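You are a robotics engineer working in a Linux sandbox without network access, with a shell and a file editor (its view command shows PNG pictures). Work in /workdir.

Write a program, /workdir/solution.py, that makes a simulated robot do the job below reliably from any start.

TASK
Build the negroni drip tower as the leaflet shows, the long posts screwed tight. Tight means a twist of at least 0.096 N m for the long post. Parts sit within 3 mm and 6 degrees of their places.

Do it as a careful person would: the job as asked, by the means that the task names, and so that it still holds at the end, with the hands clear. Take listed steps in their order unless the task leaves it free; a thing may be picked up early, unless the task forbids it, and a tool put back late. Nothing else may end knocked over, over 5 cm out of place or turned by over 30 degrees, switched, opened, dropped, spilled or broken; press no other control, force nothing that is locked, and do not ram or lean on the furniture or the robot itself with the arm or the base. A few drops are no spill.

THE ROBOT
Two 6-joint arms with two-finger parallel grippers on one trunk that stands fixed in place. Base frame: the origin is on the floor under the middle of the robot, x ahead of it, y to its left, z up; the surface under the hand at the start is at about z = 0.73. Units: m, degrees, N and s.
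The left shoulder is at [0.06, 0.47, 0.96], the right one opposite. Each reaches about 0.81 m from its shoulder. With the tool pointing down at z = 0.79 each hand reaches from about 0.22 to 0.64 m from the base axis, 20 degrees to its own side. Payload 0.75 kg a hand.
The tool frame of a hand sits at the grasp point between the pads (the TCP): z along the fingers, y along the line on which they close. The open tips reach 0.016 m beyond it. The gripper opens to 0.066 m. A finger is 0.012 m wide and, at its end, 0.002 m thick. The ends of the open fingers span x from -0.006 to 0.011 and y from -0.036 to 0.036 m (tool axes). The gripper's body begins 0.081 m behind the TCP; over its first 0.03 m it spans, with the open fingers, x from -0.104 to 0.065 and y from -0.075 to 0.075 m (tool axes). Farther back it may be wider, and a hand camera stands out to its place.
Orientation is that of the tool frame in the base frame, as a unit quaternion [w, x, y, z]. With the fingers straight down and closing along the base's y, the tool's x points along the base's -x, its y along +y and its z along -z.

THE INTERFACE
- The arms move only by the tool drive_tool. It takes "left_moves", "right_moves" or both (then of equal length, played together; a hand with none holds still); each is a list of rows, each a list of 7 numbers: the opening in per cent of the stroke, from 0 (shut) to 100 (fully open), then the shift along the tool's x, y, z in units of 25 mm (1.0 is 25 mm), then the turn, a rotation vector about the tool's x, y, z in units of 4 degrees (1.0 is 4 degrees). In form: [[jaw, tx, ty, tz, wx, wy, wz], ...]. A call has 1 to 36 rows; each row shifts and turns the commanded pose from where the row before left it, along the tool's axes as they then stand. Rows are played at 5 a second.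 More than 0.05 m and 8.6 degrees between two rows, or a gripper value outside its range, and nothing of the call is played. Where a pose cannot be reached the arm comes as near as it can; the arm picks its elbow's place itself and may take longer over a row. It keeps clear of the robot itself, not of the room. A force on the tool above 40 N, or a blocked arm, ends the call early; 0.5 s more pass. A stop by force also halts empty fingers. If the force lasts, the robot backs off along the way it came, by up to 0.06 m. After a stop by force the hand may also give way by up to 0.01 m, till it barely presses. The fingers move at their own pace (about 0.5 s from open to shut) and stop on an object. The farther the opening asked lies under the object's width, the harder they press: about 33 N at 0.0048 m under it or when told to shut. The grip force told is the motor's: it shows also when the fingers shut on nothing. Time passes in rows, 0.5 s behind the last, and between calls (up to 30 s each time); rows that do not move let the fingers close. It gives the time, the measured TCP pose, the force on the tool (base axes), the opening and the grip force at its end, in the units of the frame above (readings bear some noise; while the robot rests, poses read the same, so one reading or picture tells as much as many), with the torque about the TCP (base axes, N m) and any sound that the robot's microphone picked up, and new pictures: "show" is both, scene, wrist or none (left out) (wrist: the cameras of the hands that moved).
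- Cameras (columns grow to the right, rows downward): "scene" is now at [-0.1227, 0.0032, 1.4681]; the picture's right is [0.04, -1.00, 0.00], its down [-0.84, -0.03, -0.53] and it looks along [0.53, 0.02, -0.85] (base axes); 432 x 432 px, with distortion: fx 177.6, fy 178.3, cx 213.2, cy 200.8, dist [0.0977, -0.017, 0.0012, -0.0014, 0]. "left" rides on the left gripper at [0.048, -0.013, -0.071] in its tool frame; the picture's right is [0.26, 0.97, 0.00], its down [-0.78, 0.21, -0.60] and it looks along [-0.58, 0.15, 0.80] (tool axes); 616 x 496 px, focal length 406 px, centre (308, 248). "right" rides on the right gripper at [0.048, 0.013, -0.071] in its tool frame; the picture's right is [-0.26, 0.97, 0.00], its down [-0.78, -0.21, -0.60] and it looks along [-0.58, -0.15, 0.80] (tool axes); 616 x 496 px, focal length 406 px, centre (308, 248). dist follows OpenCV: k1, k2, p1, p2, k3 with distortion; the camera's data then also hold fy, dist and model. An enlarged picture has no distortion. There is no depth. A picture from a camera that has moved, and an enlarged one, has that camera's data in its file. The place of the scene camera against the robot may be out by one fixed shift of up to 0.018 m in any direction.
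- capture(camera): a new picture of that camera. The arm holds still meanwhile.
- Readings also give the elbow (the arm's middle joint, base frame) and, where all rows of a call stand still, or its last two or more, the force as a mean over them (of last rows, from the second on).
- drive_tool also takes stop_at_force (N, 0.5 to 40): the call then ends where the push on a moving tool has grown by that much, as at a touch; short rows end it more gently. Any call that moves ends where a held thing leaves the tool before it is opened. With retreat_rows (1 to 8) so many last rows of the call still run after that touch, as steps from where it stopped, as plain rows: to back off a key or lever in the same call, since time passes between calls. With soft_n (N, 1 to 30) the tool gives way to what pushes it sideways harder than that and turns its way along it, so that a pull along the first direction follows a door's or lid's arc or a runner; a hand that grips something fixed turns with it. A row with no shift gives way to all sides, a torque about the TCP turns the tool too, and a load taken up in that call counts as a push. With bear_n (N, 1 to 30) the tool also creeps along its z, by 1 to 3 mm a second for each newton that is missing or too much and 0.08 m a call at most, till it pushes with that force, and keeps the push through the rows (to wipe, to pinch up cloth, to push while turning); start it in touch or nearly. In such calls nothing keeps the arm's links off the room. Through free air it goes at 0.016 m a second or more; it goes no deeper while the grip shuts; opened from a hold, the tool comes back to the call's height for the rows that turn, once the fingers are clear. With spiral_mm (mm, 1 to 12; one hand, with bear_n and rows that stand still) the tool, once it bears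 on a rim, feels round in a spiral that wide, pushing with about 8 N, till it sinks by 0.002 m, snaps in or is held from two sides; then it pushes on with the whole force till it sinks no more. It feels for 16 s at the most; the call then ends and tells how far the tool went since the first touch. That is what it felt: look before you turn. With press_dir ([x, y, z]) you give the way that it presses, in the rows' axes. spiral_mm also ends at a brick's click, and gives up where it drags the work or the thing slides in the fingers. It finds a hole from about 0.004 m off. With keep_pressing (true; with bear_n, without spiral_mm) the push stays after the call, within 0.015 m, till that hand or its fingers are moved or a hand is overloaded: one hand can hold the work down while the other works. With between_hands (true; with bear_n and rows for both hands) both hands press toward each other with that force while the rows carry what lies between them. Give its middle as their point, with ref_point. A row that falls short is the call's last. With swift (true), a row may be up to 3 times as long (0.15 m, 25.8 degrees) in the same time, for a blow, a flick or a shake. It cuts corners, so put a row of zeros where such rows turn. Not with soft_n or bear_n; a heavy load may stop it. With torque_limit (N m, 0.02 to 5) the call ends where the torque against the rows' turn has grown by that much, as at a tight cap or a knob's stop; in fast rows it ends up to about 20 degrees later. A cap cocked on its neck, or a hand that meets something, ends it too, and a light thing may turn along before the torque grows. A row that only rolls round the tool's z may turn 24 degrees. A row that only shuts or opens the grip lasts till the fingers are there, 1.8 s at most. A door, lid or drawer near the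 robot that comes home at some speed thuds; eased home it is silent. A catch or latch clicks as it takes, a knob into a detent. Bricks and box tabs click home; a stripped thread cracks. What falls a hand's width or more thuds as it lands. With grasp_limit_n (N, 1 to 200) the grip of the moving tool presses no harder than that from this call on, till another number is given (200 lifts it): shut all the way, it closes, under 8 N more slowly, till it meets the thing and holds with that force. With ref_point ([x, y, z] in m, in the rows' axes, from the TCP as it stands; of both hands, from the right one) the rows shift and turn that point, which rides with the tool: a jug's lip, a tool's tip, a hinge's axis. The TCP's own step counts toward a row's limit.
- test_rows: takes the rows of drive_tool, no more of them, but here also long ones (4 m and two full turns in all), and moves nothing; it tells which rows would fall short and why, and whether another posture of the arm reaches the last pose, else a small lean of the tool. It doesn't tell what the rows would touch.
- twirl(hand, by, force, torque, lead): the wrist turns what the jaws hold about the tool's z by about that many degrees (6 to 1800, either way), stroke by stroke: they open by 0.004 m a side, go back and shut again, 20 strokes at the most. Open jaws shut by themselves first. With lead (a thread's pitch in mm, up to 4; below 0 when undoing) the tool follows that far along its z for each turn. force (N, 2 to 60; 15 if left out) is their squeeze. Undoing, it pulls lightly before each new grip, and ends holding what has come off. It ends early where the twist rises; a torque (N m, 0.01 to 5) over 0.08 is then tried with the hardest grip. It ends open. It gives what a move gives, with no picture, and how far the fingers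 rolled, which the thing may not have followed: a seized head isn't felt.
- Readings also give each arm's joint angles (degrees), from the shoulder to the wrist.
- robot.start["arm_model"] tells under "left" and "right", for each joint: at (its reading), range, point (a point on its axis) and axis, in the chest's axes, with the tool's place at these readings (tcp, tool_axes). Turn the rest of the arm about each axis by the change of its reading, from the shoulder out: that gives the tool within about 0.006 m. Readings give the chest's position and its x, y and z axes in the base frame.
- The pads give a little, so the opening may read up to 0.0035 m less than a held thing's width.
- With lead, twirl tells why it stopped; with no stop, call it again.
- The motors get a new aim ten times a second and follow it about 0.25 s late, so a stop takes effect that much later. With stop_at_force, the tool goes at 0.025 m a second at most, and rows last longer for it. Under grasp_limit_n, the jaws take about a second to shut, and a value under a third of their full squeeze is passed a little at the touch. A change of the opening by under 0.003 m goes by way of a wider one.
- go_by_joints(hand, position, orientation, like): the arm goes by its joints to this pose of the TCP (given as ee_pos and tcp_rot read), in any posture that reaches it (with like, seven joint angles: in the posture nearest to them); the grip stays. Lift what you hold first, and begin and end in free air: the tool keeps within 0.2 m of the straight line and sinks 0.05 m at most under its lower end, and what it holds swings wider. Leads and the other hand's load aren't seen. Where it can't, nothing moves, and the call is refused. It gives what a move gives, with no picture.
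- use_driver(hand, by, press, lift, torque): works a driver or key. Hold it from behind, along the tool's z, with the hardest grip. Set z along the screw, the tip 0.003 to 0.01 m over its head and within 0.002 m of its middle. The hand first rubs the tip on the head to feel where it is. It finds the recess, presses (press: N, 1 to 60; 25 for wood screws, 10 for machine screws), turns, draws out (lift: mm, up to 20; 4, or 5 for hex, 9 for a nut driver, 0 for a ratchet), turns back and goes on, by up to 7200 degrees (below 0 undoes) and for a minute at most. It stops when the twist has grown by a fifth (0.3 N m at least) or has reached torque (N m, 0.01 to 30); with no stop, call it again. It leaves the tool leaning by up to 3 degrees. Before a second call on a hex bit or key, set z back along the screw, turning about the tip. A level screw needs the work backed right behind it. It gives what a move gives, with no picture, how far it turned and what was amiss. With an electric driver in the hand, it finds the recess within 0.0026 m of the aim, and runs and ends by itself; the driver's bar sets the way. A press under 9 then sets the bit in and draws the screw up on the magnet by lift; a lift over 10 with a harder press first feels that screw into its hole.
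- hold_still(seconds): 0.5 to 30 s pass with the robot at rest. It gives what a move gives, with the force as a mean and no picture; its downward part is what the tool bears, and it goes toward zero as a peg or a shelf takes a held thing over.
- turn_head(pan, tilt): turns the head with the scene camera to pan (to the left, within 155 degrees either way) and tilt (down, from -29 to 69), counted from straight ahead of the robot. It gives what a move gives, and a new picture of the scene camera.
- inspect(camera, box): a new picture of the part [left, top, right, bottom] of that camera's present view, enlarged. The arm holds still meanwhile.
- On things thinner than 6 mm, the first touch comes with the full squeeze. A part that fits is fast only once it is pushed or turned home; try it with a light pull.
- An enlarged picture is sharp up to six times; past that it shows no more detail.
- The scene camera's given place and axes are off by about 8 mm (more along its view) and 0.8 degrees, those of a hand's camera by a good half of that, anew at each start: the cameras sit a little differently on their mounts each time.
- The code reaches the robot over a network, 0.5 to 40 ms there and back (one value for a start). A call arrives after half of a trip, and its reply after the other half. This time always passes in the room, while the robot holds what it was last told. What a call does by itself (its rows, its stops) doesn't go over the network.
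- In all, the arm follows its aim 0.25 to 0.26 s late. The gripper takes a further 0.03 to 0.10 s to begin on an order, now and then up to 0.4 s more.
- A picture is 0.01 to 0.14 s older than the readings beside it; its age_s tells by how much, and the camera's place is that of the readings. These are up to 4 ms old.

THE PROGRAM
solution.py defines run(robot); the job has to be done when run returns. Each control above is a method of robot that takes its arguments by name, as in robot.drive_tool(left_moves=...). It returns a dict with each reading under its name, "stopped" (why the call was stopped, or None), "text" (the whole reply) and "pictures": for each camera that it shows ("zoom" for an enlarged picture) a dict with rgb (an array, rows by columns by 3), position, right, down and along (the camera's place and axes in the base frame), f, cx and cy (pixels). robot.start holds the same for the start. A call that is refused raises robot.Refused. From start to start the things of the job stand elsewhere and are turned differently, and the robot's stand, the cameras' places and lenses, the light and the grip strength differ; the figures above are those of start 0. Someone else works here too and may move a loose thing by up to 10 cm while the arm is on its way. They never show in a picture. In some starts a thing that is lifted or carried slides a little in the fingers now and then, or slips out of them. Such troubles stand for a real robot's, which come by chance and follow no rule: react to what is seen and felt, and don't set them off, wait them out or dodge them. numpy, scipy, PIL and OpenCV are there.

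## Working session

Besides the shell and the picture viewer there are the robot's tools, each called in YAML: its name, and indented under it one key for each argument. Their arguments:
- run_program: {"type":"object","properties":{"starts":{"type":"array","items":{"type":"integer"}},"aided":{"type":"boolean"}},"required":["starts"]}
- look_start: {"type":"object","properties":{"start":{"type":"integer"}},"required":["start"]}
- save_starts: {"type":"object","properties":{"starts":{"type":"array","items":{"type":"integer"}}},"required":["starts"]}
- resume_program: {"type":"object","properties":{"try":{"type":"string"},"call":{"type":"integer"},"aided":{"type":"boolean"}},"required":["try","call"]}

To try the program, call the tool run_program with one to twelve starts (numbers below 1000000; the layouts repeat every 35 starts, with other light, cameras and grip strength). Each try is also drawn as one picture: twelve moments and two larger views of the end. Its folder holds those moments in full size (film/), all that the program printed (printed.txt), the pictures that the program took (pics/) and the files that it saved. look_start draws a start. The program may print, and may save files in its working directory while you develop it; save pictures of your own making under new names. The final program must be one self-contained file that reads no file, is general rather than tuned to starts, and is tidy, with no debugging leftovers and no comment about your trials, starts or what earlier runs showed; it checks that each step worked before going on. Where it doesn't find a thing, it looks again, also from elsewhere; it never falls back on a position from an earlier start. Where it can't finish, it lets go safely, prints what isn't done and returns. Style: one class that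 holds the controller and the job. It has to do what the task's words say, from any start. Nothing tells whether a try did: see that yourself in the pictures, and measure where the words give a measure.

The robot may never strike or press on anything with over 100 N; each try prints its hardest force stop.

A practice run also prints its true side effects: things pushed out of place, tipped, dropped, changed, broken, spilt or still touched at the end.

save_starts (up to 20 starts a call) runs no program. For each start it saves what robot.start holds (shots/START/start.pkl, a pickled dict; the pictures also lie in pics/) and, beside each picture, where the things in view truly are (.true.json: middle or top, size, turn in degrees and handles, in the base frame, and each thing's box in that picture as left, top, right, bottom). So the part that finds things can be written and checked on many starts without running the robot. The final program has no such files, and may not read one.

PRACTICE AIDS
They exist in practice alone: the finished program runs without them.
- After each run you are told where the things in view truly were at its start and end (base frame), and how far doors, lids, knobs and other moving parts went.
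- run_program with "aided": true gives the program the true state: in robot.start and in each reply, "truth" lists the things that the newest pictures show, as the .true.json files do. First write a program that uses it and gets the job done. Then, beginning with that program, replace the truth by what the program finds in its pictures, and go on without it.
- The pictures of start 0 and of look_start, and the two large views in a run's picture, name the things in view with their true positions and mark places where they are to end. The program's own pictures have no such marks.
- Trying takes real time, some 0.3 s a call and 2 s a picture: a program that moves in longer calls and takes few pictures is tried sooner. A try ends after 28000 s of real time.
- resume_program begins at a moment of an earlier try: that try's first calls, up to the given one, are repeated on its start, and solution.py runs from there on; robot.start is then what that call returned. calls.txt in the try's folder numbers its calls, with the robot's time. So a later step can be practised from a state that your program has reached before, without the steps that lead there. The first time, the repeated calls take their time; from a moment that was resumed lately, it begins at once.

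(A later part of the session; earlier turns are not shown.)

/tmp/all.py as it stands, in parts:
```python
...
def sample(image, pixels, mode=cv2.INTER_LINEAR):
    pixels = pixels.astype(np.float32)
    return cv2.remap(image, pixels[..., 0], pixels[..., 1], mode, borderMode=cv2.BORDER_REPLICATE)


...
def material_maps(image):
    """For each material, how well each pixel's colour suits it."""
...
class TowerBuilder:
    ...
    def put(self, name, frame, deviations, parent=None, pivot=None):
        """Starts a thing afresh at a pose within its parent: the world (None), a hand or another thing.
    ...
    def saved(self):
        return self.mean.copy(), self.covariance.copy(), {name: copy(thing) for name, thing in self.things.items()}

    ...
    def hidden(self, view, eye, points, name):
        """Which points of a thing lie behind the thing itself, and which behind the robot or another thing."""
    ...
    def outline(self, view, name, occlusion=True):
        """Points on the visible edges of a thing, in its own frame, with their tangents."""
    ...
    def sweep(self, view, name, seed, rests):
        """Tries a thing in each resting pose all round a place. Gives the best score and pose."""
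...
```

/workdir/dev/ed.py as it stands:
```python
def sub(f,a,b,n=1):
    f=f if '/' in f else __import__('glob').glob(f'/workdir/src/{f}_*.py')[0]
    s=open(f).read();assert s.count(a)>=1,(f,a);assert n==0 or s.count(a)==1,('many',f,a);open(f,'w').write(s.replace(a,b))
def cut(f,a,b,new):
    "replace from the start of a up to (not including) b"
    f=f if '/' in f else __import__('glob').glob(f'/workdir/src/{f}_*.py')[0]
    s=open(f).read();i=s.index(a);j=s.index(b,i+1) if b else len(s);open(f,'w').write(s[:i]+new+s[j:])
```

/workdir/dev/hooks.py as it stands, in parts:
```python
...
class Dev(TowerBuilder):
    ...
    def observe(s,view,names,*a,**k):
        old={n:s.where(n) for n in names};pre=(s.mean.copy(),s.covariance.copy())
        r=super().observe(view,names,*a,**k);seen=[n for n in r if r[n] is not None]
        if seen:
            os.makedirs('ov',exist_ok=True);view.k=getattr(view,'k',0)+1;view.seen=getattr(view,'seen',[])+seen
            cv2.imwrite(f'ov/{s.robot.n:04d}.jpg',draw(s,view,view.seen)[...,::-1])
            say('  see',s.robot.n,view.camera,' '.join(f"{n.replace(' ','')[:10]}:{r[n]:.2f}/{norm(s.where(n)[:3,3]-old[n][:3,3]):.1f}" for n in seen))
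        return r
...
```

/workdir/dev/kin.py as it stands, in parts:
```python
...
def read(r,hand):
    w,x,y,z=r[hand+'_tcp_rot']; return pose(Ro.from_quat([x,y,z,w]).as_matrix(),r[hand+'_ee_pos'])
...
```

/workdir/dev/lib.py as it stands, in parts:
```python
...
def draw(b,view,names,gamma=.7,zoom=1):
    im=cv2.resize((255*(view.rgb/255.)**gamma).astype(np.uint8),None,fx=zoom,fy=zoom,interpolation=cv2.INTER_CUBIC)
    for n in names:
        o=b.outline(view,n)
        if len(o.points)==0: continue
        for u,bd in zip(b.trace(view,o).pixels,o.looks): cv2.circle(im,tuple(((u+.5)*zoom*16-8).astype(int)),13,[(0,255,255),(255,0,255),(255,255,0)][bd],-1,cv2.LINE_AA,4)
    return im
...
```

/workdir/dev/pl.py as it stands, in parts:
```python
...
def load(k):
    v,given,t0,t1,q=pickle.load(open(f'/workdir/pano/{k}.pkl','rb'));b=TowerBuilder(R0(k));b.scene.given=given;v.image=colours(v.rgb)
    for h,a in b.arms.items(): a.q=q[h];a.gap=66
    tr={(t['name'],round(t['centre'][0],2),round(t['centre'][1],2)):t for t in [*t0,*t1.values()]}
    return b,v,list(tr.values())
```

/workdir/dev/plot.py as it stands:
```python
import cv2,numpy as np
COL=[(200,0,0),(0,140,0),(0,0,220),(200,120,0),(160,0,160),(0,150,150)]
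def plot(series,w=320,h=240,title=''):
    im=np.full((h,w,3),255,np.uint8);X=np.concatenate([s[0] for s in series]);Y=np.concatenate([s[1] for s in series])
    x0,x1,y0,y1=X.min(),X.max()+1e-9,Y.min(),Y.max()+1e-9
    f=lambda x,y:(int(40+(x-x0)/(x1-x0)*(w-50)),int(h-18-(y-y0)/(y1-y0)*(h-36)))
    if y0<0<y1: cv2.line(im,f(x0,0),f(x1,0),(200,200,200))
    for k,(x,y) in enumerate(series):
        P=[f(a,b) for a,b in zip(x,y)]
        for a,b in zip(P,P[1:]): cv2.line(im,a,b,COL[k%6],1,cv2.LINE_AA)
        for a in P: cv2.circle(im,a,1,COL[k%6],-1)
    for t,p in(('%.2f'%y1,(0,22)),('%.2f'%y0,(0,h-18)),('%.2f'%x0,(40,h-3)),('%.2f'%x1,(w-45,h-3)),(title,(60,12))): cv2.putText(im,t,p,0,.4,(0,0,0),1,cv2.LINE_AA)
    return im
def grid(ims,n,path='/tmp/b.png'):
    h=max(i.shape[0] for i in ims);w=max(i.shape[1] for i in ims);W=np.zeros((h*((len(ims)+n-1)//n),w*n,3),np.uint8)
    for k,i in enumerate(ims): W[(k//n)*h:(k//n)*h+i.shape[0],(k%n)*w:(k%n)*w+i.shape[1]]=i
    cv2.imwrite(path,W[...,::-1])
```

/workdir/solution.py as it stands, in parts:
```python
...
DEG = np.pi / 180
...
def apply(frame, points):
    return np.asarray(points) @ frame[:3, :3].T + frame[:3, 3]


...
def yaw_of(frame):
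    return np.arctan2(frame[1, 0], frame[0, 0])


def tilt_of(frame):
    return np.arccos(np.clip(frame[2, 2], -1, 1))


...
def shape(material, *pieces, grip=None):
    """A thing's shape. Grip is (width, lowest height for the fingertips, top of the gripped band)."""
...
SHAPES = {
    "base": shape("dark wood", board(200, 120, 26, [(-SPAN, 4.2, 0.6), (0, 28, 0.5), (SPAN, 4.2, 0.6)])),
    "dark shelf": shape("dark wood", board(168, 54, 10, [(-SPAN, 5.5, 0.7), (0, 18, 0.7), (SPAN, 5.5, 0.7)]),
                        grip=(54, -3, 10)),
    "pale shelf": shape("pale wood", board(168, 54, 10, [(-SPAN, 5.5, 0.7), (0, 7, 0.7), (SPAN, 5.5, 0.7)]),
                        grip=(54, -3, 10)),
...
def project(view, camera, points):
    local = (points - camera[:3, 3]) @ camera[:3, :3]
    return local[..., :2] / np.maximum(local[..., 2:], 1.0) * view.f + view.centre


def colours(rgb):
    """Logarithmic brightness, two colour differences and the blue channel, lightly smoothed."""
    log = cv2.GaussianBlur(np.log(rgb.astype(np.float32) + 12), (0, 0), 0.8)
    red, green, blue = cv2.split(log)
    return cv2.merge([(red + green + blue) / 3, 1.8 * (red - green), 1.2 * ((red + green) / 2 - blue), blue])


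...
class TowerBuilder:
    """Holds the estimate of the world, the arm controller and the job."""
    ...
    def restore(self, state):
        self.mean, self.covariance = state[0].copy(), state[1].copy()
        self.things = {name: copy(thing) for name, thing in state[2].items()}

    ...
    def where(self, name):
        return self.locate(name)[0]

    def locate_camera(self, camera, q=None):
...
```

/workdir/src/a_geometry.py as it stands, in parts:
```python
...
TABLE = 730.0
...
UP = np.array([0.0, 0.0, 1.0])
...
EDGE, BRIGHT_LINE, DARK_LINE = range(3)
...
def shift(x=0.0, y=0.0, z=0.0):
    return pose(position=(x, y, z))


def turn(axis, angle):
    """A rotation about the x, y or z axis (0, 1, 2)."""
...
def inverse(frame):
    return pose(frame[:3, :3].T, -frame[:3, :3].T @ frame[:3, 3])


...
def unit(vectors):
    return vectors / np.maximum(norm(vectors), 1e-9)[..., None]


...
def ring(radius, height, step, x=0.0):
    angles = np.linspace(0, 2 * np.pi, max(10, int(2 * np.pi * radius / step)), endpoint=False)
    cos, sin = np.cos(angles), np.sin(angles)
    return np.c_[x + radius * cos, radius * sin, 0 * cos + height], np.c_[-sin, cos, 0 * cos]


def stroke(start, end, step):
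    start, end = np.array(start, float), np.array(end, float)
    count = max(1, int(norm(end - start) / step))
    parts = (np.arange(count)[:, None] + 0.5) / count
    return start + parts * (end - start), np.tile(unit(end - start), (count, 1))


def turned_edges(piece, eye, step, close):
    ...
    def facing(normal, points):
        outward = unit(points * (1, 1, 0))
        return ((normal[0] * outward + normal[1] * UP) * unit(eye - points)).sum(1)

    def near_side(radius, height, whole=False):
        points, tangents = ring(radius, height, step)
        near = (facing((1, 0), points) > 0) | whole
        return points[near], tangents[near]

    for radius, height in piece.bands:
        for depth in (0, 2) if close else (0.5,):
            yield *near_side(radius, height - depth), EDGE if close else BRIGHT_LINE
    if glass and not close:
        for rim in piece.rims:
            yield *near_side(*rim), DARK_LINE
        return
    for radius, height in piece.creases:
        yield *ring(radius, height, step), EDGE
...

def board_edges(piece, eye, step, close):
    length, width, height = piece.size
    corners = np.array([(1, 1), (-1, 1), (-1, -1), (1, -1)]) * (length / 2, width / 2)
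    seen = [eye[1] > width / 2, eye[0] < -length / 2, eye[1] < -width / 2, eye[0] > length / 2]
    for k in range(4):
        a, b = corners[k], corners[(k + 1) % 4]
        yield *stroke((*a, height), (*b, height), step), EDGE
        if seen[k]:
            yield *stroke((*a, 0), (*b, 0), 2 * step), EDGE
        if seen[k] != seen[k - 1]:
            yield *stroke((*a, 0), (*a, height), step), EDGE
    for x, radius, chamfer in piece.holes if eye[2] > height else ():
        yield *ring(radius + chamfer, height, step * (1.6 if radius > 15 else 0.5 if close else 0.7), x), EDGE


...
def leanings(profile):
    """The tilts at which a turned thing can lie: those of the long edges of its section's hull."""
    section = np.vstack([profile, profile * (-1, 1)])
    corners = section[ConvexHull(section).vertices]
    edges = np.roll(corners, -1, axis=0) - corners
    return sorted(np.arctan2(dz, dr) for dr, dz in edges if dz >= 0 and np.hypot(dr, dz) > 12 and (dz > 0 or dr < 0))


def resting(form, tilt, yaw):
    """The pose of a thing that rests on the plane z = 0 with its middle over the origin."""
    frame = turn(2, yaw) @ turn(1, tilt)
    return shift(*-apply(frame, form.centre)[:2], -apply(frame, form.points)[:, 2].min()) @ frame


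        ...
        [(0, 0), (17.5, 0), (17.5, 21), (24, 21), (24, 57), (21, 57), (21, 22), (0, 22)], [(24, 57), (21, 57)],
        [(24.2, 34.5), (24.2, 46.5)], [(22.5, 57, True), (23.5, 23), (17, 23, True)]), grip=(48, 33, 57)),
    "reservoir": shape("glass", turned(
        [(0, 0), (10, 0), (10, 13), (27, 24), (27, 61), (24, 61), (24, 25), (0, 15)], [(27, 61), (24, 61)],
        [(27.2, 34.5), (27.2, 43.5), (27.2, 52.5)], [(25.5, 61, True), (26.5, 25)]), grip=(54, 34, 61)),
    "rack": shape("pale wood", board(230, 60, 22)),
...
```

```bash
cd /workdir && for k in 0 1 8 9 14 15 17 19; do echo $k $(grep -h "^lost" runs/019_start$k/log.txt) $(stat -c '%y' runs/019_start$k/solution.py runs/019_start$k/log.txt | cut -c12-19); done; grep -v "^  go" runs/019_start15/log.txt | cut -c1-170 | head -44
cat > dev/vl.py <<'EOF'
import sys;sys.path.insert(0,'/workdir/dev')
exec(open('/workdir/dev/lib.py').read())
class R0:
    def __init__(s): s.start=pickle.load(open('/workdir/shots/0/start.pkl','rb'))
def vload(pat):
    f=sorted(glob.glob('/workdir/runs/'+pat))[0];v,m,c,t,arms,scene,to=pickle.load(open(f,'rb'))
    b=TowerBuilder(R0());v.rgb=cv2.imdecode(v.png,1);v.image=colours(v.rgb)
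    for x in t.values(): x.shape=SHAPES[x.kind]
    b.restore((m,c,t));b.arms=arms;b.scene=scene
    if to is not None:
        p=pickle.load(open(sorted(glob.glob(os.path.dirname(f)+'/*pano.pkl'))[0],'rb'))[0];p.camera='scene';b.table_outline=p,to
    return b,v
import os
def ps(T): return f"[{T[0,3]:.1f} {T[1,3]:.1f} {T[2,3]:.1f} y{yaw_of(T)/DEG:.0f} t{tilt_of(T)/DEG:.1f}]"
def crop(b,v,im,name,half=130,zoom=1):
    u=project(v,b.locate_camera(v.camera)[0],apply(b.where(name),b.things[name].shape.centre))*zoom
    return cv2.getRectSubPix(im,(2*half,2*half),tuple(map(float,u)))
EOF
cat > dev/v1.py <<'EOF'
exec(open('/workdir/dev/vl.py').read())
ims=[]
for k in sys.argv[2:]:
  for j in (0,1):
    n=sys.argv[1];b,v=vload(f'019_start{k}/vw/*_{n}{j}.pkl');ims.append(crop(b,v,draw(b,v,[]),n,120))
    im=crop(b,v,draw(b,v,[n]),n,120);ims.append(im)
grid(ims,4)
EOF
python3 dev/v1.py reservoir 1 8 9 14 15 19
```

```text
0 lost [] 19:02:35 19:05:38
1 lost [] 19:02:35 19:06:32
8 lost [] 19:02:53 19:06:40
9 lost [] 19:02:35 19:06:28
14 lost [] 19:02:53 19:06:42
15 lost [] 19:02:53 19:07:20
17 lost [] 19:02:52 19:06:41
19 lost [] 19:02:35 19:06:32
  see 15 scene leaflet:0.89/15.9
  see 15 scene longblock:0.93/2.8
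  see 15 scene base:0.99/6.3
  see 15 scene paleshelf:0.87/7.1
  see 15 scene darkshelf:0.78/8.4
  see 15 scene rack:0.91/7.6
  see 15 scene longpost1:0.50/0.0
  see 15 scene longpost2:0.48/0.0
  see 15 scene shortpost1:0.67/0.0
  see 15 scene shortpost2:0.67/0.1
  see 15 scene longpost1:0.95/0.3
  see 15 scene longpost2:0.97/0.2
  see 15 scene shortpost1:0.95/0.2
  see 15 scene shortpost2:0.96/0.2
  see 15 scene smallblock:0.99/0.2
  see 15 scene finial1:0.75/1.5
  see 15 scene spreader:0.90/0.9
  see 15 scene finial2:0.67/0.3
  see 15 scene lid:0.90/0.5
  see 15 scene funnel:0.78/0.5
  see 15 scene valve:0.70/0.3
  see 15 scene basket:0.60/0.9
  see 15 scene flask:0.57/0.2
  see 15 scene chamber:0.54/0.9
  see 15 scene reservoir:0.40/15.2
  see 15 scene shelfrest:0.60/0.9
lost []
calibrate['left'] call 15 t=None
  see 17 left base:0.91/0.3 longblock:0.91/0.7 smallblock:0.95/1.1
  see 17 left leaflet:0.82/0.3 flask:0.44/0.6 funnel:0.62/0.3 chamber:0.45/0.4 basket:0.44/0.3 finial1:0.65/0.3 finial2:0.45/0.1 reservoir:0.55/13.9
  see 20 left base:0.81/0.4 rack:1.00/0.1 shelfrest:0.64/0.4 darkshelf:0.92/0.3 paleshelf:0.86/0.2
  see 20 left longpost1:0.95/0.3 longpost2:0.96/0.4 shortpost1:0.97/0.2 finial2:0.56/0.4
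  see 24 left shelfrest:0.52/0.1 darkshelf:0.78/0.1 paleshelf:0.87/0.0
  see 27 left base:0.81/0.6 rack:1.00/0.2 shelfrest:0.50/0.3 darkshelf:0.72/0.4 paleshelf:0.85/0.3
  see 27 left longpost1:1.00/0.2 longpost2:1.00/0.1 flask:0.08/0.3 shortpost1:0.99/0.0 shortpost2:0.98/0.1 finial2:0.54/0.3
  see 30 left base:0.87/0.2 rack:1.00/0.1 shelfrest:0.53/0.1 darkshelf:0.86/0.1 paleshelf:0.83/0.1
  see 30 left longpost1:0.97/0.1 longpost2:1.00/0.1 shortpost1:0.93/0.0 shortpost2:0.97/0.1
calibrate['right'] call 30 t=91.6
  see 35 right base:0.81/0.2 rack:0.99/0.1 shelfrest:0.71/0.2 darkshelf:0.95/0.2 paleshelf:0.78/0.2
  see 35 right longpost1:1.00/0.1 longpost2:0.94/0.1 flask:0.61/0.2 shortpost1:0.86/0.0 shortpost2:0.92/0.1 finial1:0.50/0.1 finial2:0.55/0.2
  see 40 right base:0.80/0.4 rack:0.97/0.2 shelfrest:0.88/0.2 longblock:0.94/0.7 smallblock:0.82/0.7 darkshelf:0.88/0.3 paleshelf:0.90/0.2
  see 40 right leaflet:0.32/0.3 longpost1:1.00/0.1 longpost2:0.97/0.1 flask:0.09/0.2 funnel:0.77/0.4 chamber:0.39/0.3 basket:0.25/0.2 shortpost1:0.86/0.1 shortpost2:0.95/
  see 45 right longblock:0.87/0.5 smallblock:0.93/0.4
  see 45 right funnel:0.83/0.3 basket:0.58/0.1 spreader:0.90/0.2 valve:0.58/0.1 reservoir:0.86/0.2 lid:0.92/0.1
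```

View /tmp/b.png

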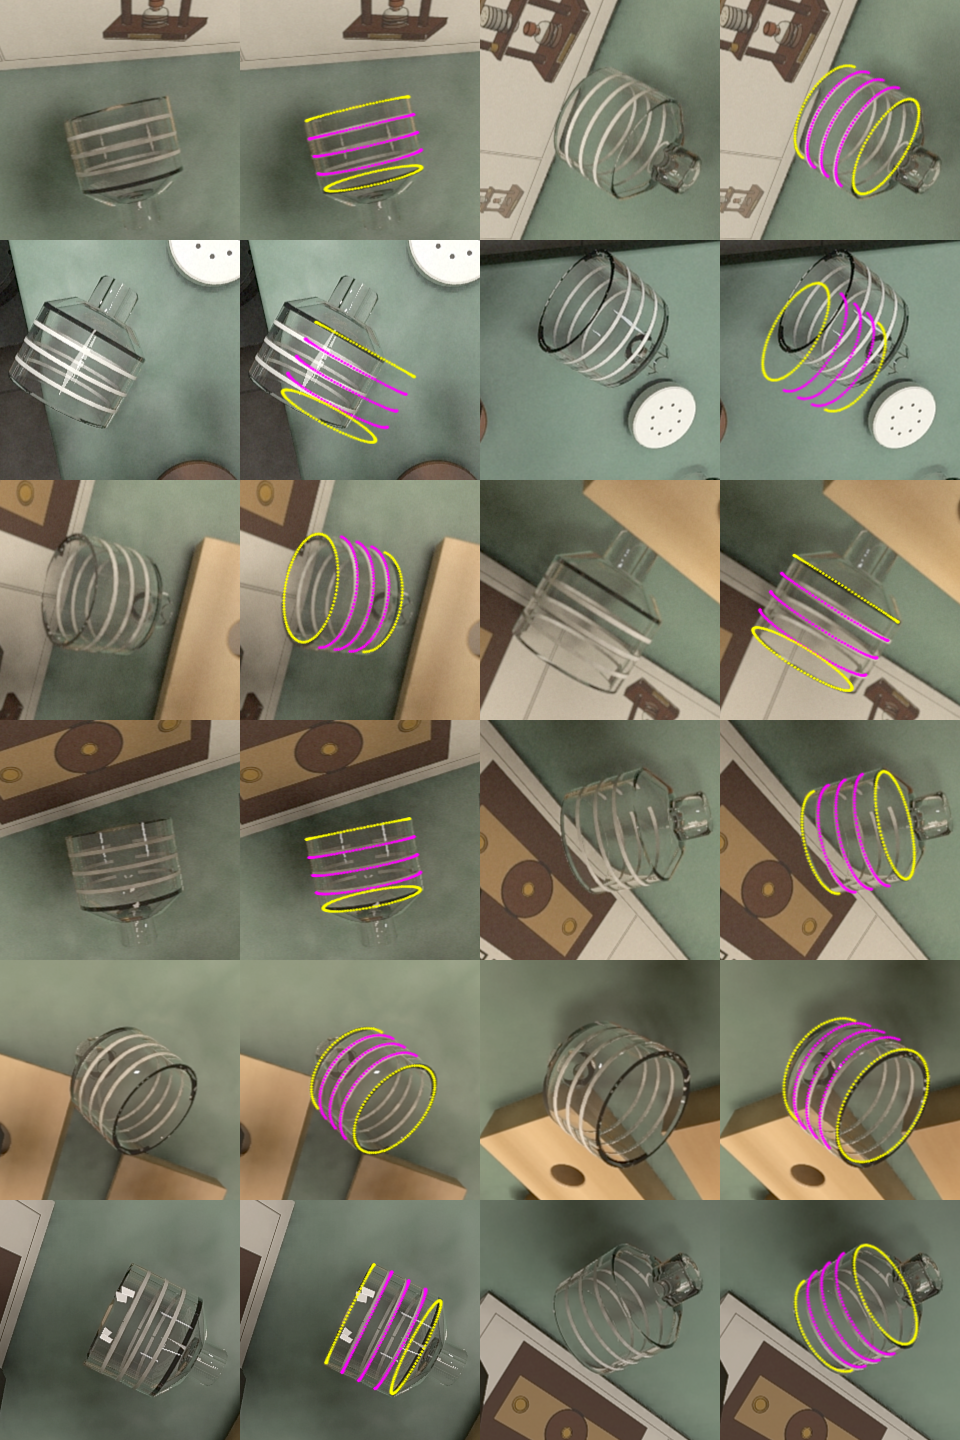

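```bash
cd /workdir && cat > dev/v2.py <<'EOF'
exec(open('/workdir/dev/vl.py').read())
ims=[]
for a in sys.argv[1:]:
    k,n,j=a.split(',');b,v=vload(f'019_start{k}/vw/*_{n}{j}.pkl');ims.append(crop(b,v,draw(b,v,[],zoom=2),n,200,2))
    cv2.putText(ims[-1],'%s %.1f'%(a,b.outline(v,n).scale),(3,14),0,.5,(255,255,0))
grid(ims,4)
EOF
python3 dev/v2.py 1,reservoir,0 1,reservoir,1 14,reservoir,0 19,reservoir,0 17,reservoir,0 17,reservoir,1 17,chamber,0 17,chamber,1 8,flask,0 8,flask,1 14,flask,1 14,chamber,1
```

```text
(no output)
```

View /tmp/b.png

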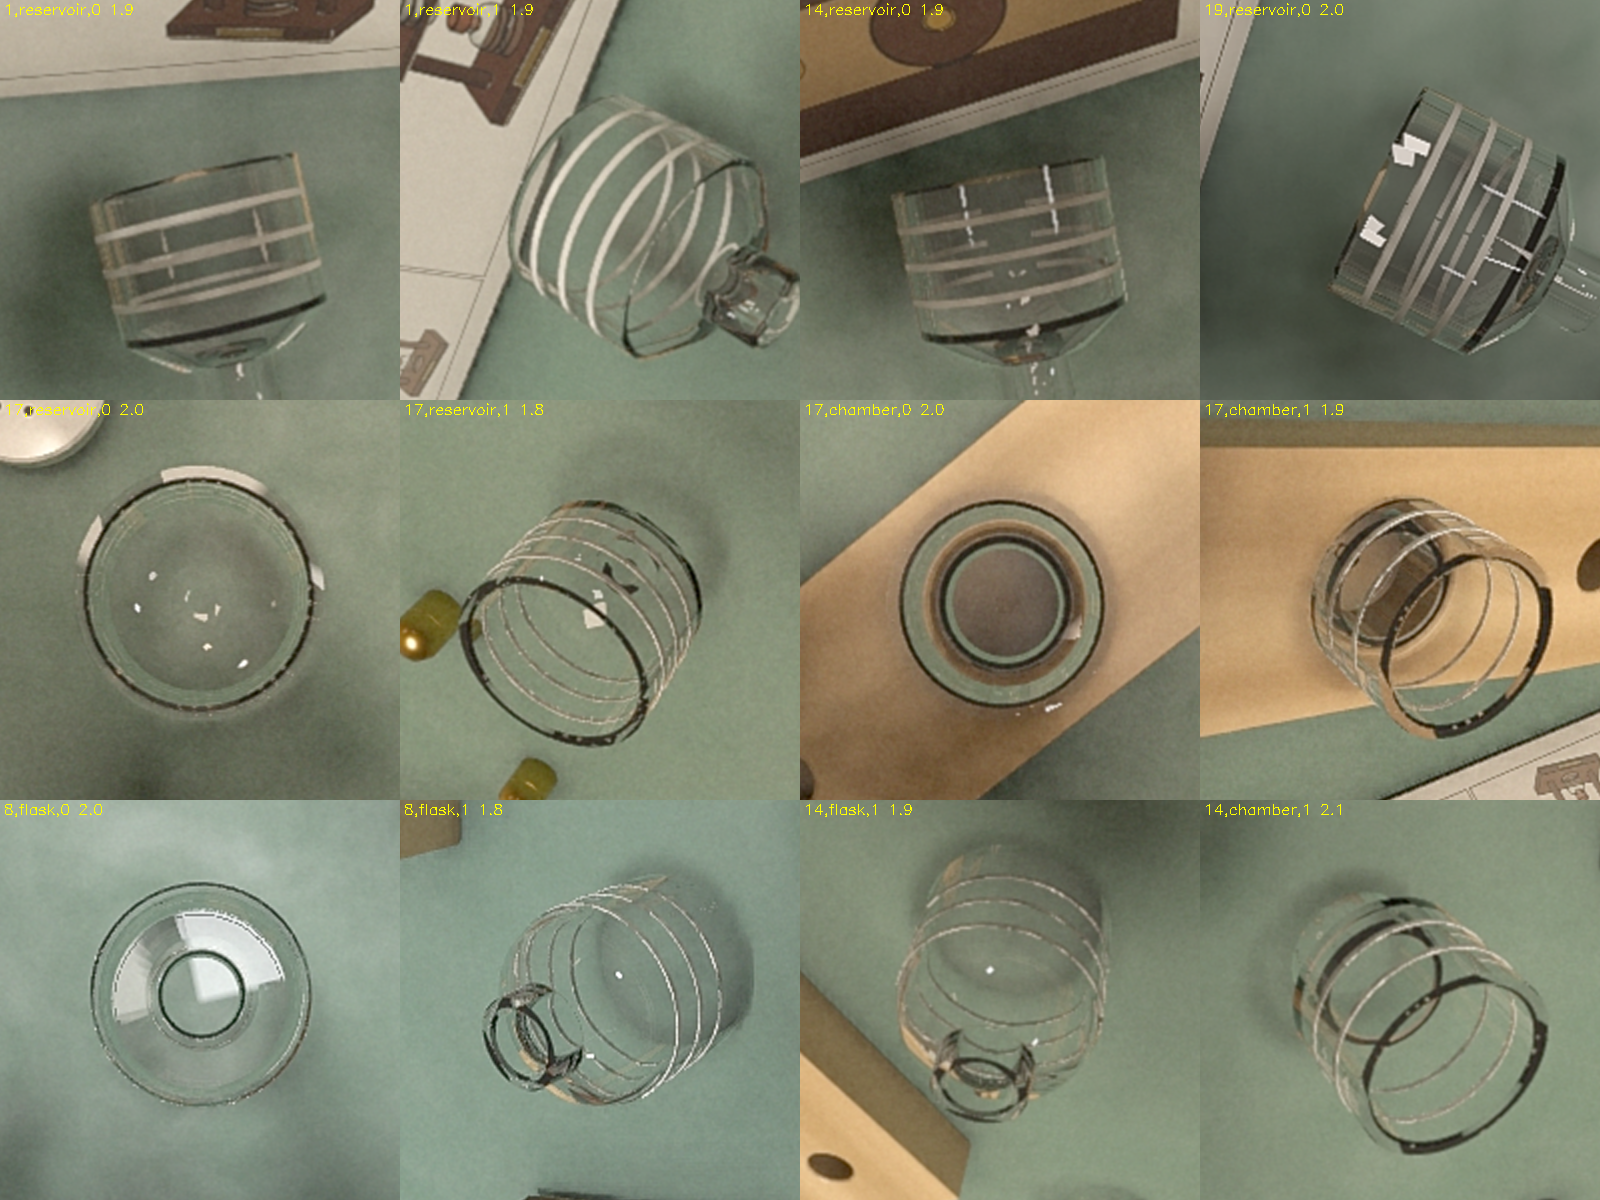

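```bash
cd /workdir && python3 - <<'EOF'
exec(open('/workdir/dev/ed.py').read())
cut('a','    for radius, height in piece.bands:','def board_edges','''    side_on = eye[2] - profile[:, 1].max() / 2 < 0.45 * distance
    for radius, height in piece.bands:
        for depth in (0, 2) if close else (1.0 if side_on else 0.5,):
            yield *near_side(radius, height - depth), EDGE if close else BRIGHT_LINE
    for radius, height, whole in piece.rims if not close else ():
        yield *near_side(radius, height, whole and not side_on), DARK_LINE
    for radius, height in piece.creases if close or not glass else ():
        yield *ring(radius, height, step), EDGE
    for k, ((r0, z0), (r1, z1), normal) in enumerate(zip(profile, profile[1:], normals)):
        if r0 > 0 and not glass and (r0, z0) not in piece.creases:
            points, tangents = ring(r0, z0, step)
            outline = facing(normals[k - 1], points) * facing(normal, points) < 0
            yield points[outline], tangents[outline], EDGE
        if normal[0] > 0.3 and z1 - z0 > 2.5 and (not glass or side_on or close and z1 > 25):
            cosine = (r0 - normal[1] / normal[0] * (eye[2] - z0)) / max(distance, 1e-6)
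            spacing = step * (1.5 if glass and not side_on else 0.7)
            for angle in bearing + np.arccos(cosine) * np.array([-1, 1]) if abs(cosine) < 1 else ():
                cos, sin = np.cos(angle), np.sin(angle)
                yield *stroke((r0 * cos, r0 * sin, z0), (r1 * cos, r1 * sin, z1), spacing), EDGE


''')
sub('a','(23.5, 23), (17, 23, True)','(23.5, 23, False), (17, 23, True)')
sub('a','(26.5, 25)]','(26.5, 25, False)]')
EOF
cat > dev/v3.py <<'EOF'
exec(open('/workdir/dev/vl.py').read())
ims=[];n=sys.argv[1]
for k in sys.argv[2:]:
  for j in (0,1):
    b,v=vload(f'019_start{k}/vw/*_{n}{j}.pkl');v.materials=material_maps(v.image);form=b.things[n].shape
    seed=apply(b.where(n),form.centre)*(1,1,0)+TABLE*UP;b.things[n].lost=True;res=[];t=time.time()
    for tilt in [0]+leanings(form.pieces[0].profile):
        for yaw in range(0,360,10 if 0<tilt<3 else 360): res.append((*b.sweep(v,n,seed,[resting(form,tilt,yaw*DEG)]),tilt,yaw))
    res=sorted(res,key=lambda r:-r[0]);top=[]
    for r in res:
        if len(top)<3 and all(r[1][:3,2]@o[1][:3,2]<.9 for o in top): top.append(r)
    st=b.saved();out=[]
    for sc,fr,tilt,yaw in top:
        b.restore(st);b.put(n,fr,[2*DEG,2*DEG,6*DEG,3,3,1]);s=b.observe(v,[n],least=0)[n];out.append('t%.0f y%d sc %.2f sup %.2f'%(tilt/DEG,yaw,sc,s));ims.append(crop(b,v,draw(b,v,[n]),n,100))
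    print(k,j,'%.0fs'%(time.time()-t),' | '.join(out))
grid(ims,6)
EOF
OMP_NUM_THREADS=1 python3 dev/v3.py reservoir 1 8 9 14 15 19
```

```text
Traceback (most recent call last):
  File "/workdir/dev/v3.py", line 14, in <module>
    b.restore(st);b.put(n,fr,[2*DEG,2*DEG,6*DEG,3,3,1]);s=b.observe(v,[n],least=0)[n];out.append('t%.0f y%d sc %.2f sup %.2f'%(tilt/DEG,yaw,sc,s));ims.append(crop(b,v,draw(b,v,[n]),n,100))
                                                                                                 ~~~~~~~~~~~~~~~~~~~~~~~~~~~~^~~~~~~~~~~~~~~~~~~~
TypeError: must be real number, not NoneType
```

View /tmp/b.png

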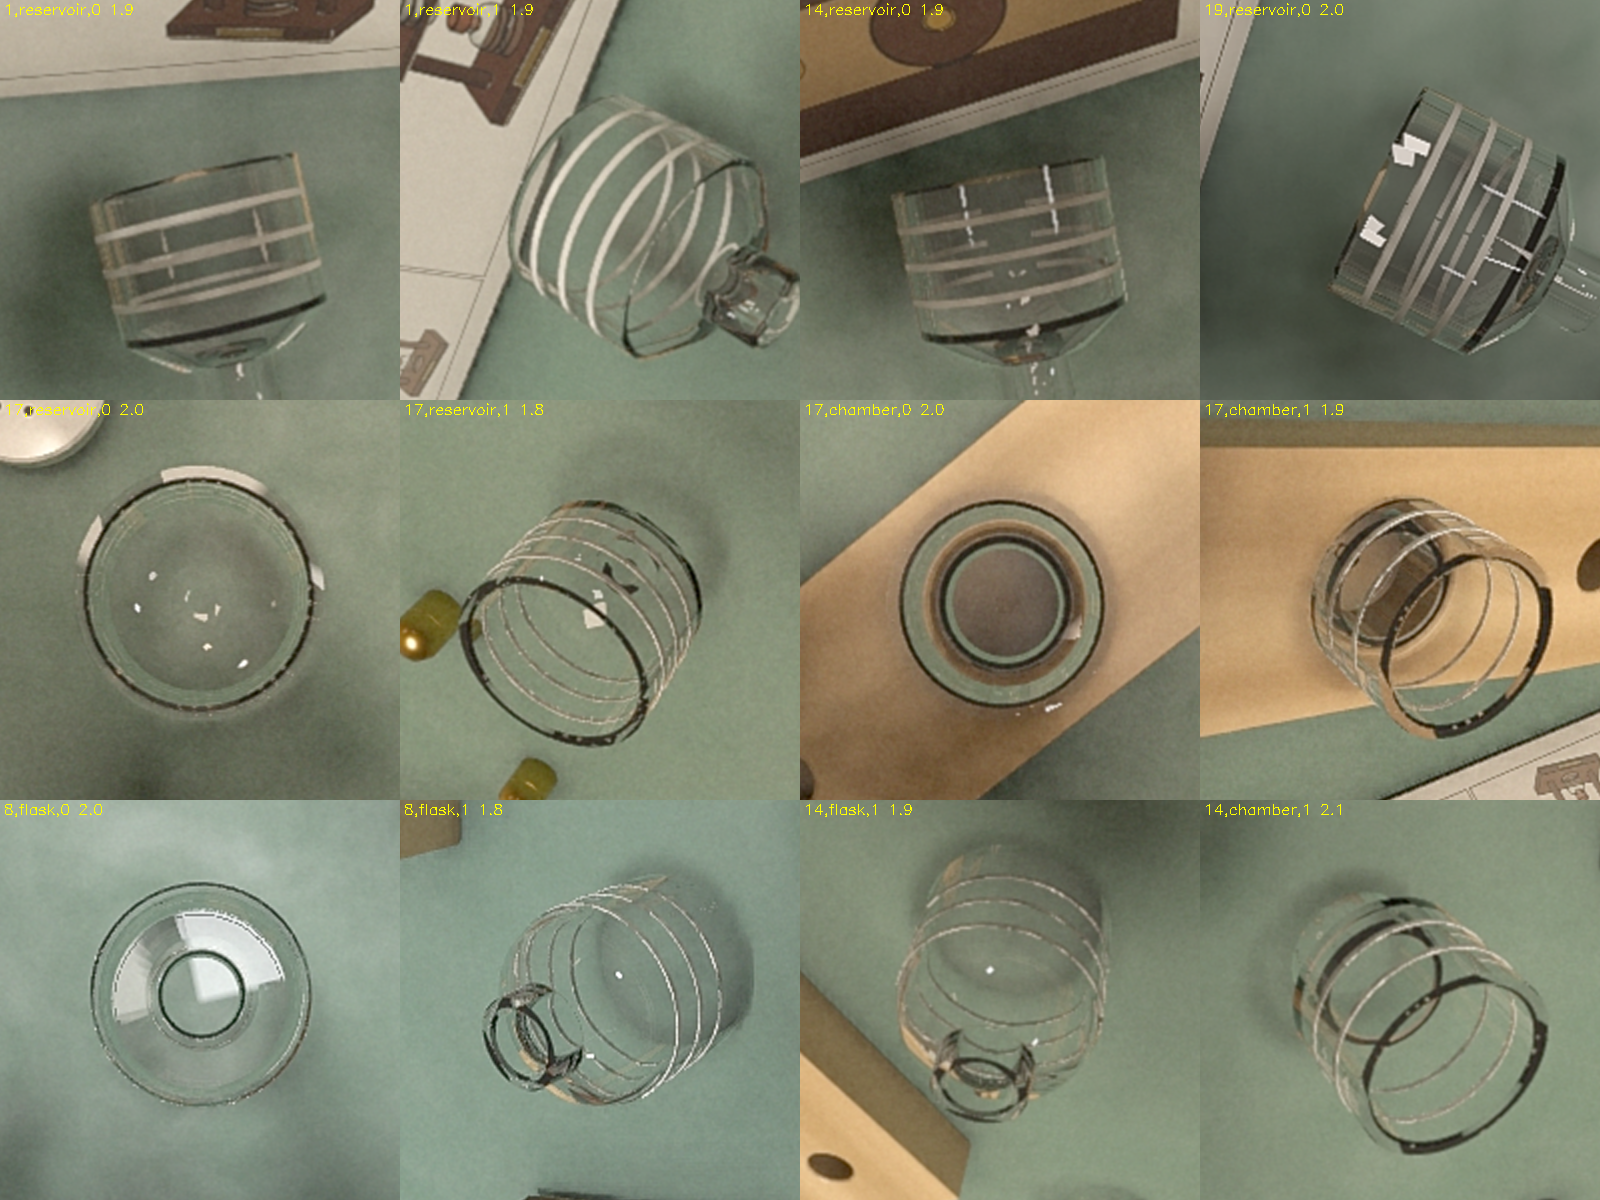

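```bash
cd /workdir && sed -i 's/least=0)\[n\];out/least=0)[n] or 0;out/' dev/v3.py && OMP_NUM_THREADS=1 python3 dev/v3.py reservoir 1 8 9 14 15 19
```

```text
1 0 4s t180 y0 sc 0.93 sup 0.00 | t90 y190 sc 0.66 sup 0.70 | t90 y10 sc 0.65 sup 0.71
1 1 3s t90 y190 sc 0.66 sup 0.62 | t90 y10 sc 0.43 sup 0.62 | t55 y350 sc 0.31 sup 0.30
8 0 3s t90 y230 sc 0.90 sup 0.73 | t180 y0 sc 0.88 sup 0.46 | t90 y50 sc 0.38 sup 0.58
8 1 3s t90 y230 sc 0.86 sup 0.70 | t90 y50 sc 0.41 sup 0.54 | t55 y50 sc 0.29 sup 0.20
9 0 3s t55 y0 sc 0.85 sup 0.70 | t90 y170 sc 0.34 sup 0.28 | t55 y180 sc 0.33 sup 0.33
9 1 4s t55 y0 sc 0.69 sup 0.61 | t90 y20 sc 0.32 sup 0.38 | t55 y230 sc 0.29 sup 0.13
14 0 3s t90 y350 sc 0.63 sup 0.67 | t90 y170 sc 0.55 sup 0.60 | t180 y0 sc 0.54 sup 0.62
14 1 3s t90 y170 sc 0.57 sup 0.47 | t90 y350 sc 0.45 sup 0.57 | t55 y330 sc 0.34 sup 0.29
15 0 3s t55 y160 sc 0.95 sup 0.81 | t180 y0 sc 0.89 sup 0.50 | t55 y340 sc 0.48 sup 0.32
15 1 3s t55 y160 sc 0.72 sup 0.58 | t90 y290 sc 0.36 sup 0.16 | t55 y210 sc 0.35 sup 0.13
19 0 3s t90 y0 sc 0.80 sup 0.72 | t90 y180 sc 0.76 sup 0.67 | t90 y90 sc 0.24 sup 0.20
19 1 3s t90 y0 sc 0.70 sup 0.52 | t90 y180 sc 0.67 sup 0.48 | t55 y220 sc 0.33 sup 0.19
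```

View /tmp/b.png

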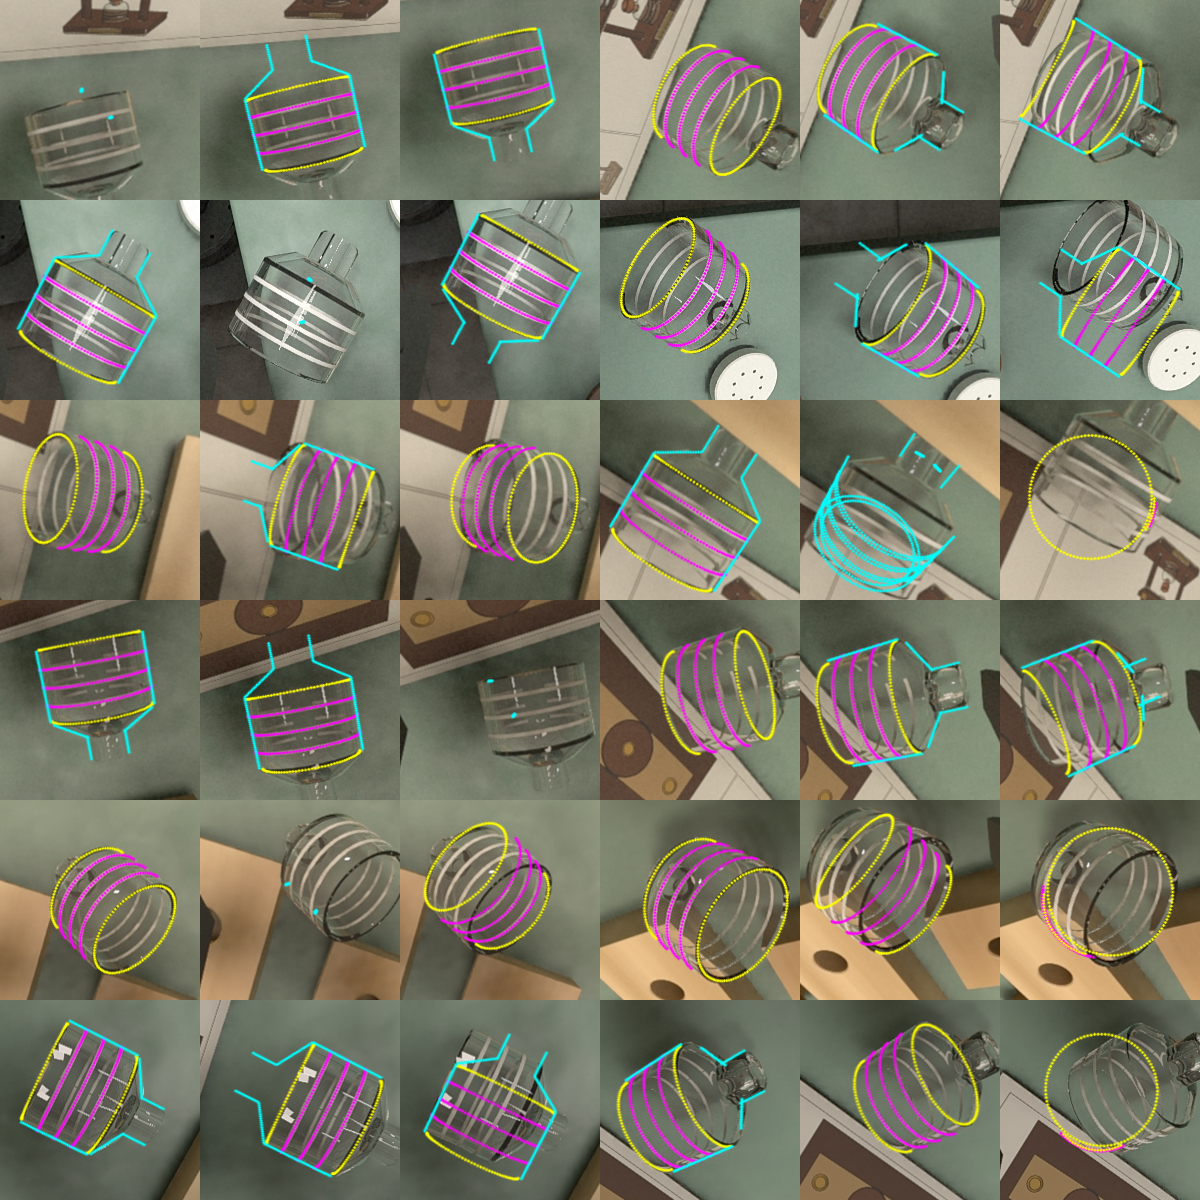

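```bash
cd /workdir && cat > dev/v4.py <<'EOF'
exec(open('/workdir/dev/vl.py').read())
n='reservoir'
for k,yaw0 in ((1,10),(8,230),(14,350),(19,0)):
    b,v=vload(f'019_start{k}/vw/*_{n}0.pkl');v.materials=material_maps(v.image);form=b.things[n].shape
    seed=apply(b.where(n),form.centre)*(1,1,0)+TABLE*UP;b.things[n].lost=True
    sc,fr=b.sweep(v,n,seed,[resting(form,np.pi/2,yaw0*DEG)]);b.put(n,fr,[2*DEG,2*DEG,6*DEG,3,3,1]);b.observe(v,[n],least=0);F=b.where(n)
    for j in (0,1):
      b,v=vload(f'019_start{k}/vw/*_{n}{j}.pkl');cam=b.locate_camera(v.camera)[0];out=[]
      for T in (F,F@shift(z=85)@turn(0,np.pi)):
        pts=np.array(list(itertools.product(np.arange(-8,9,1.),[0],np.arange(2,21,1.))));eye=apply(inverse(T),cam[:3,3])
        pts=apply(turn(2,np.arctan2(eye[1],eye[0])+np.pi/2),pts)
        val=sample(v.image,project(v,cam,apply(T,pts))[None])[0,:,0].reshape(17,-1)
        g=np.hypot(np.diff(val,axis=0)[:,1:],np.diff(val,axis=1)[1:]);
        P,tg=ring(26.5,25,2);near=(P[:,:2]@unit(eye[:2]))>10;P=P[near]
        prof=np.array([sample(v.image,project(v,cam,apply(T,P+dz*UP))[None])[0,:,0] for dz in np.arange(-5,5.1,.5)])
        out.append('eye %3.0f clutter %.3f %.3f dark %.2f'%(np.arccos(unit(eye-40*UP)[2])/DEG,g.mean(),np.minimum(g,.1)[:,9:].mean(),np.median(np.median(prof,axis=0)-prof.min(0))))
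      print(k,j,' | '.join(out))
EOF
OMP_NUM_THREADS=1 python3 dev/v4.py
```

```text
1 0 eye  87 clutter 0.120 0.088 dark 0.89 | eye  91 clutter 0.018 0.017 dark 0.31
1 1 eye 117 clutter 0.199 0.091 dark 0.28 | eye  62 clutter 0.218 0.091 dark 0.55
8 0 eye  94 clutter 0.132 0.062 dark 1.01 | eye  85 clutter 0.085 0.067 dark 0.35
8 1 eye  60 clutter 0.364 0.094 dark 0.71 | eye 119 clutter 0.053 0.044 dark 1.29
14 0 eye  84 clutter 0.156 0.094 dark 0.97 | eye  94 clutter 0.134 0.049 dark 0.26
14 1 eye 110 clutter 0.191 0.084 dark 0.30 | eye  69 clutter 0.118 0.078 dark 0.20
19 0 eye  86 clutter 0.184 0.092 dark 0.99 | eye  92 clutter 0.015 0.015 dark 0.36
19 1 eye 118 clutter 0.240 0.088 dark 0.45 | eye  60 clutter 0.092 0.050 dark 0.28
```

```bash
cd /workdir && cat > dev/v5.py <<'EOF'
exec(open('/workdir/dev/vl.py').read())
ims=[]
for k in (1,8,9,14,15,17,19):
  for s in (-1,1):
    b,v=vload(f'019_start{k}/vw/*_label{s}.pkl');B=b.where('base');cam=b.locate_camera(v.camera)[0]
    def col(xs):
        P=apply(B,list(itertools.product(xs,[60*s],[10,13,16])));u=project(v,cam,P);ok=~b.hidden(v,cam[:3,3],P,'base')[1]&(u>0).all(1)&(u<(616,496)).all(1)
        return np.median(sample(v.image,u[ok][None])[0],axis=0)[:3],ok.mean()
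    a,c=col(np.arange(-30,31,3.)),col(np.r_[-60:-41:3,42:61:3]);d=a[0]-c[0]
    print(k,s,'facing %.2f'%(unit(apply(inverse(B),cam[:3,3])-(0,60*s,13))[1]*s),d,'%.2f'%(d[2]-d[1]),a[1],c[1])
    ims.append(cv2.resize(draw(b,v,[]),None,fx=.35,fy=.35,interpolation=cv2.INTER_AREA))
grid(ims,6)
EOF
OMP_NUM_THREADS=1 python3 dev/v5.py
```

```text
1 -1 facing 0.44 [ 0.01  0.01 -0.  ] -0.01 1.0 1.0
1 1 facing 0.72 [ 0.36 -0.12  0.37] 0.49 1.0 1.0
8 -1 facing 0.77 [ 0.39 -0.06  0.41] 0.47 1.0 1.0
8 1 facing 0.52 [-0.19  0.05 -0.02] -0.07 1.0 1.0
9 -1 facing 0.54 [-0.04  0.    0.  ] 0.00 1.0 1.0
9 1 facing 0.56 [ 0.3  -0.06  0.38] 0.44 1.0 1.0
14 -1 facing 0.76 [-0.1   0.03  0.02] -0.01 1.0 0.9761904761904762
14 1 facing 0.75 [ 0.31 -0.07  0.38] 0.44 1.0 1.0Traceback (most recent call last):
  File "/workdir/dev/v5.py", line 9, in <module>
    a,c=col(np.arange(-30,31,3.)),col(np.r_[-60:-41:3,42:61:3]);d=a[0]-c[0]
        ~~~^^^^^^^^^^^^^^^^^^^^^^
  File "/workdir/dev/v5.py", line 8, in col
    return np.median(sample(v.image,u[ok][None])[0],axis=0)[:3],ok.mean()
                     ~~~~~~^^^^^^^^^^^^^^^^^^^^^
  File "/tmp/all.py", line 429, in sample
    return cv2.remap(image, pixels[..., 0], pixels[..., 1], mode, borderMode=cv2.BORDER_REPLICATE)
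           ~~~~~~~~~^^^^^^^^^^^^^^^^^^^^^^^^^^^^^^^^^^^^^^^^^^^^^^^^^^^^^^^^^^^^^^^^^^^^^^^^^^^^^^
cv2.error: OpenCV(4.12.0) /io/opencv/modules/imgproc/src/imgwarp.cpp:1703: error: (-215:Assertion failed) !_map1.empty() in function 'remap'
```

```bash
cd /workdir && cat > dev/v6.py <<'EOF'
exec(open('/workdir/dev/vl.py').read())
ims=[]
for k in (0,1,8,9,14,15,17,19):
    _,v=vload(f'019_start{k}/vw/*pano.pkl');b,_=vload(f'019_start{k}/vw/*_valve0.pkl');n='leaflet'
    F=b.where(n);b.put(n,F,[3*DEG,3*DEG,2*DEG,8,8,8]);s=b.observe(v,[n],least=0)[n];G=b.where(n)
    print(k,ps(F),ps(G),'%.1f'%(np.arcsin(G[2,1])/DEG),s)
    u=project(v,b.locate_camera('scene')[0],apply(G,SHAPES[n].centre));ims.append(cv2.getRectSubPix(draw(b,v,[n]),(600,400),tuple(map(float,u))))
grid(ims[:2],2)
EOF
OMP_NUM_THREADS=1 python3 dev/v6.py
```

```text
0 [685.5 -299.8 730.9 y-89 t0.5] [682.3 -300.0 733.7 y-89 t1.4] -1.4 0.7533333333333333
1 [670.1 -234.6 730.9 y-86 t0.6] [671.5 -233.9 730.9 y-86 t0.7] -0.2 0.9689922480620154
8 [680.1 -261.0 730.4 y-88 t0.5] [672.8 -260.1 735.1 y-86 t1.4] 0.1 0.9411764705882353
9 [592.8 -332.3 730.6 y-91 t0.6] [589.0 -331.3 733.3 y-90 t1.1] -0.1 0.9724137931034482
14 [650.7 -179.6 730.6 y-89 t0.5] [645.5 -179.5 734.6 y-90 t2.5] -2.5 1.0
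15 [619.4 -307.1 730.7 y-94 t0.6] [617.1 -306.6 732.7 y-93 t0.9] -0.4 0.9294871794871795
17 [683.9 -377.0 730.8 y-87 t0.3] [681.4 -376.4 732.9 y-87 t0.5] -0.4 0.6511627906976745
19 [701.1 -210.0 731.0 y-82 t0.5] [697.5 -210.1 733.6 y-81 t0.8] -0.1 0.9651162790697675
```

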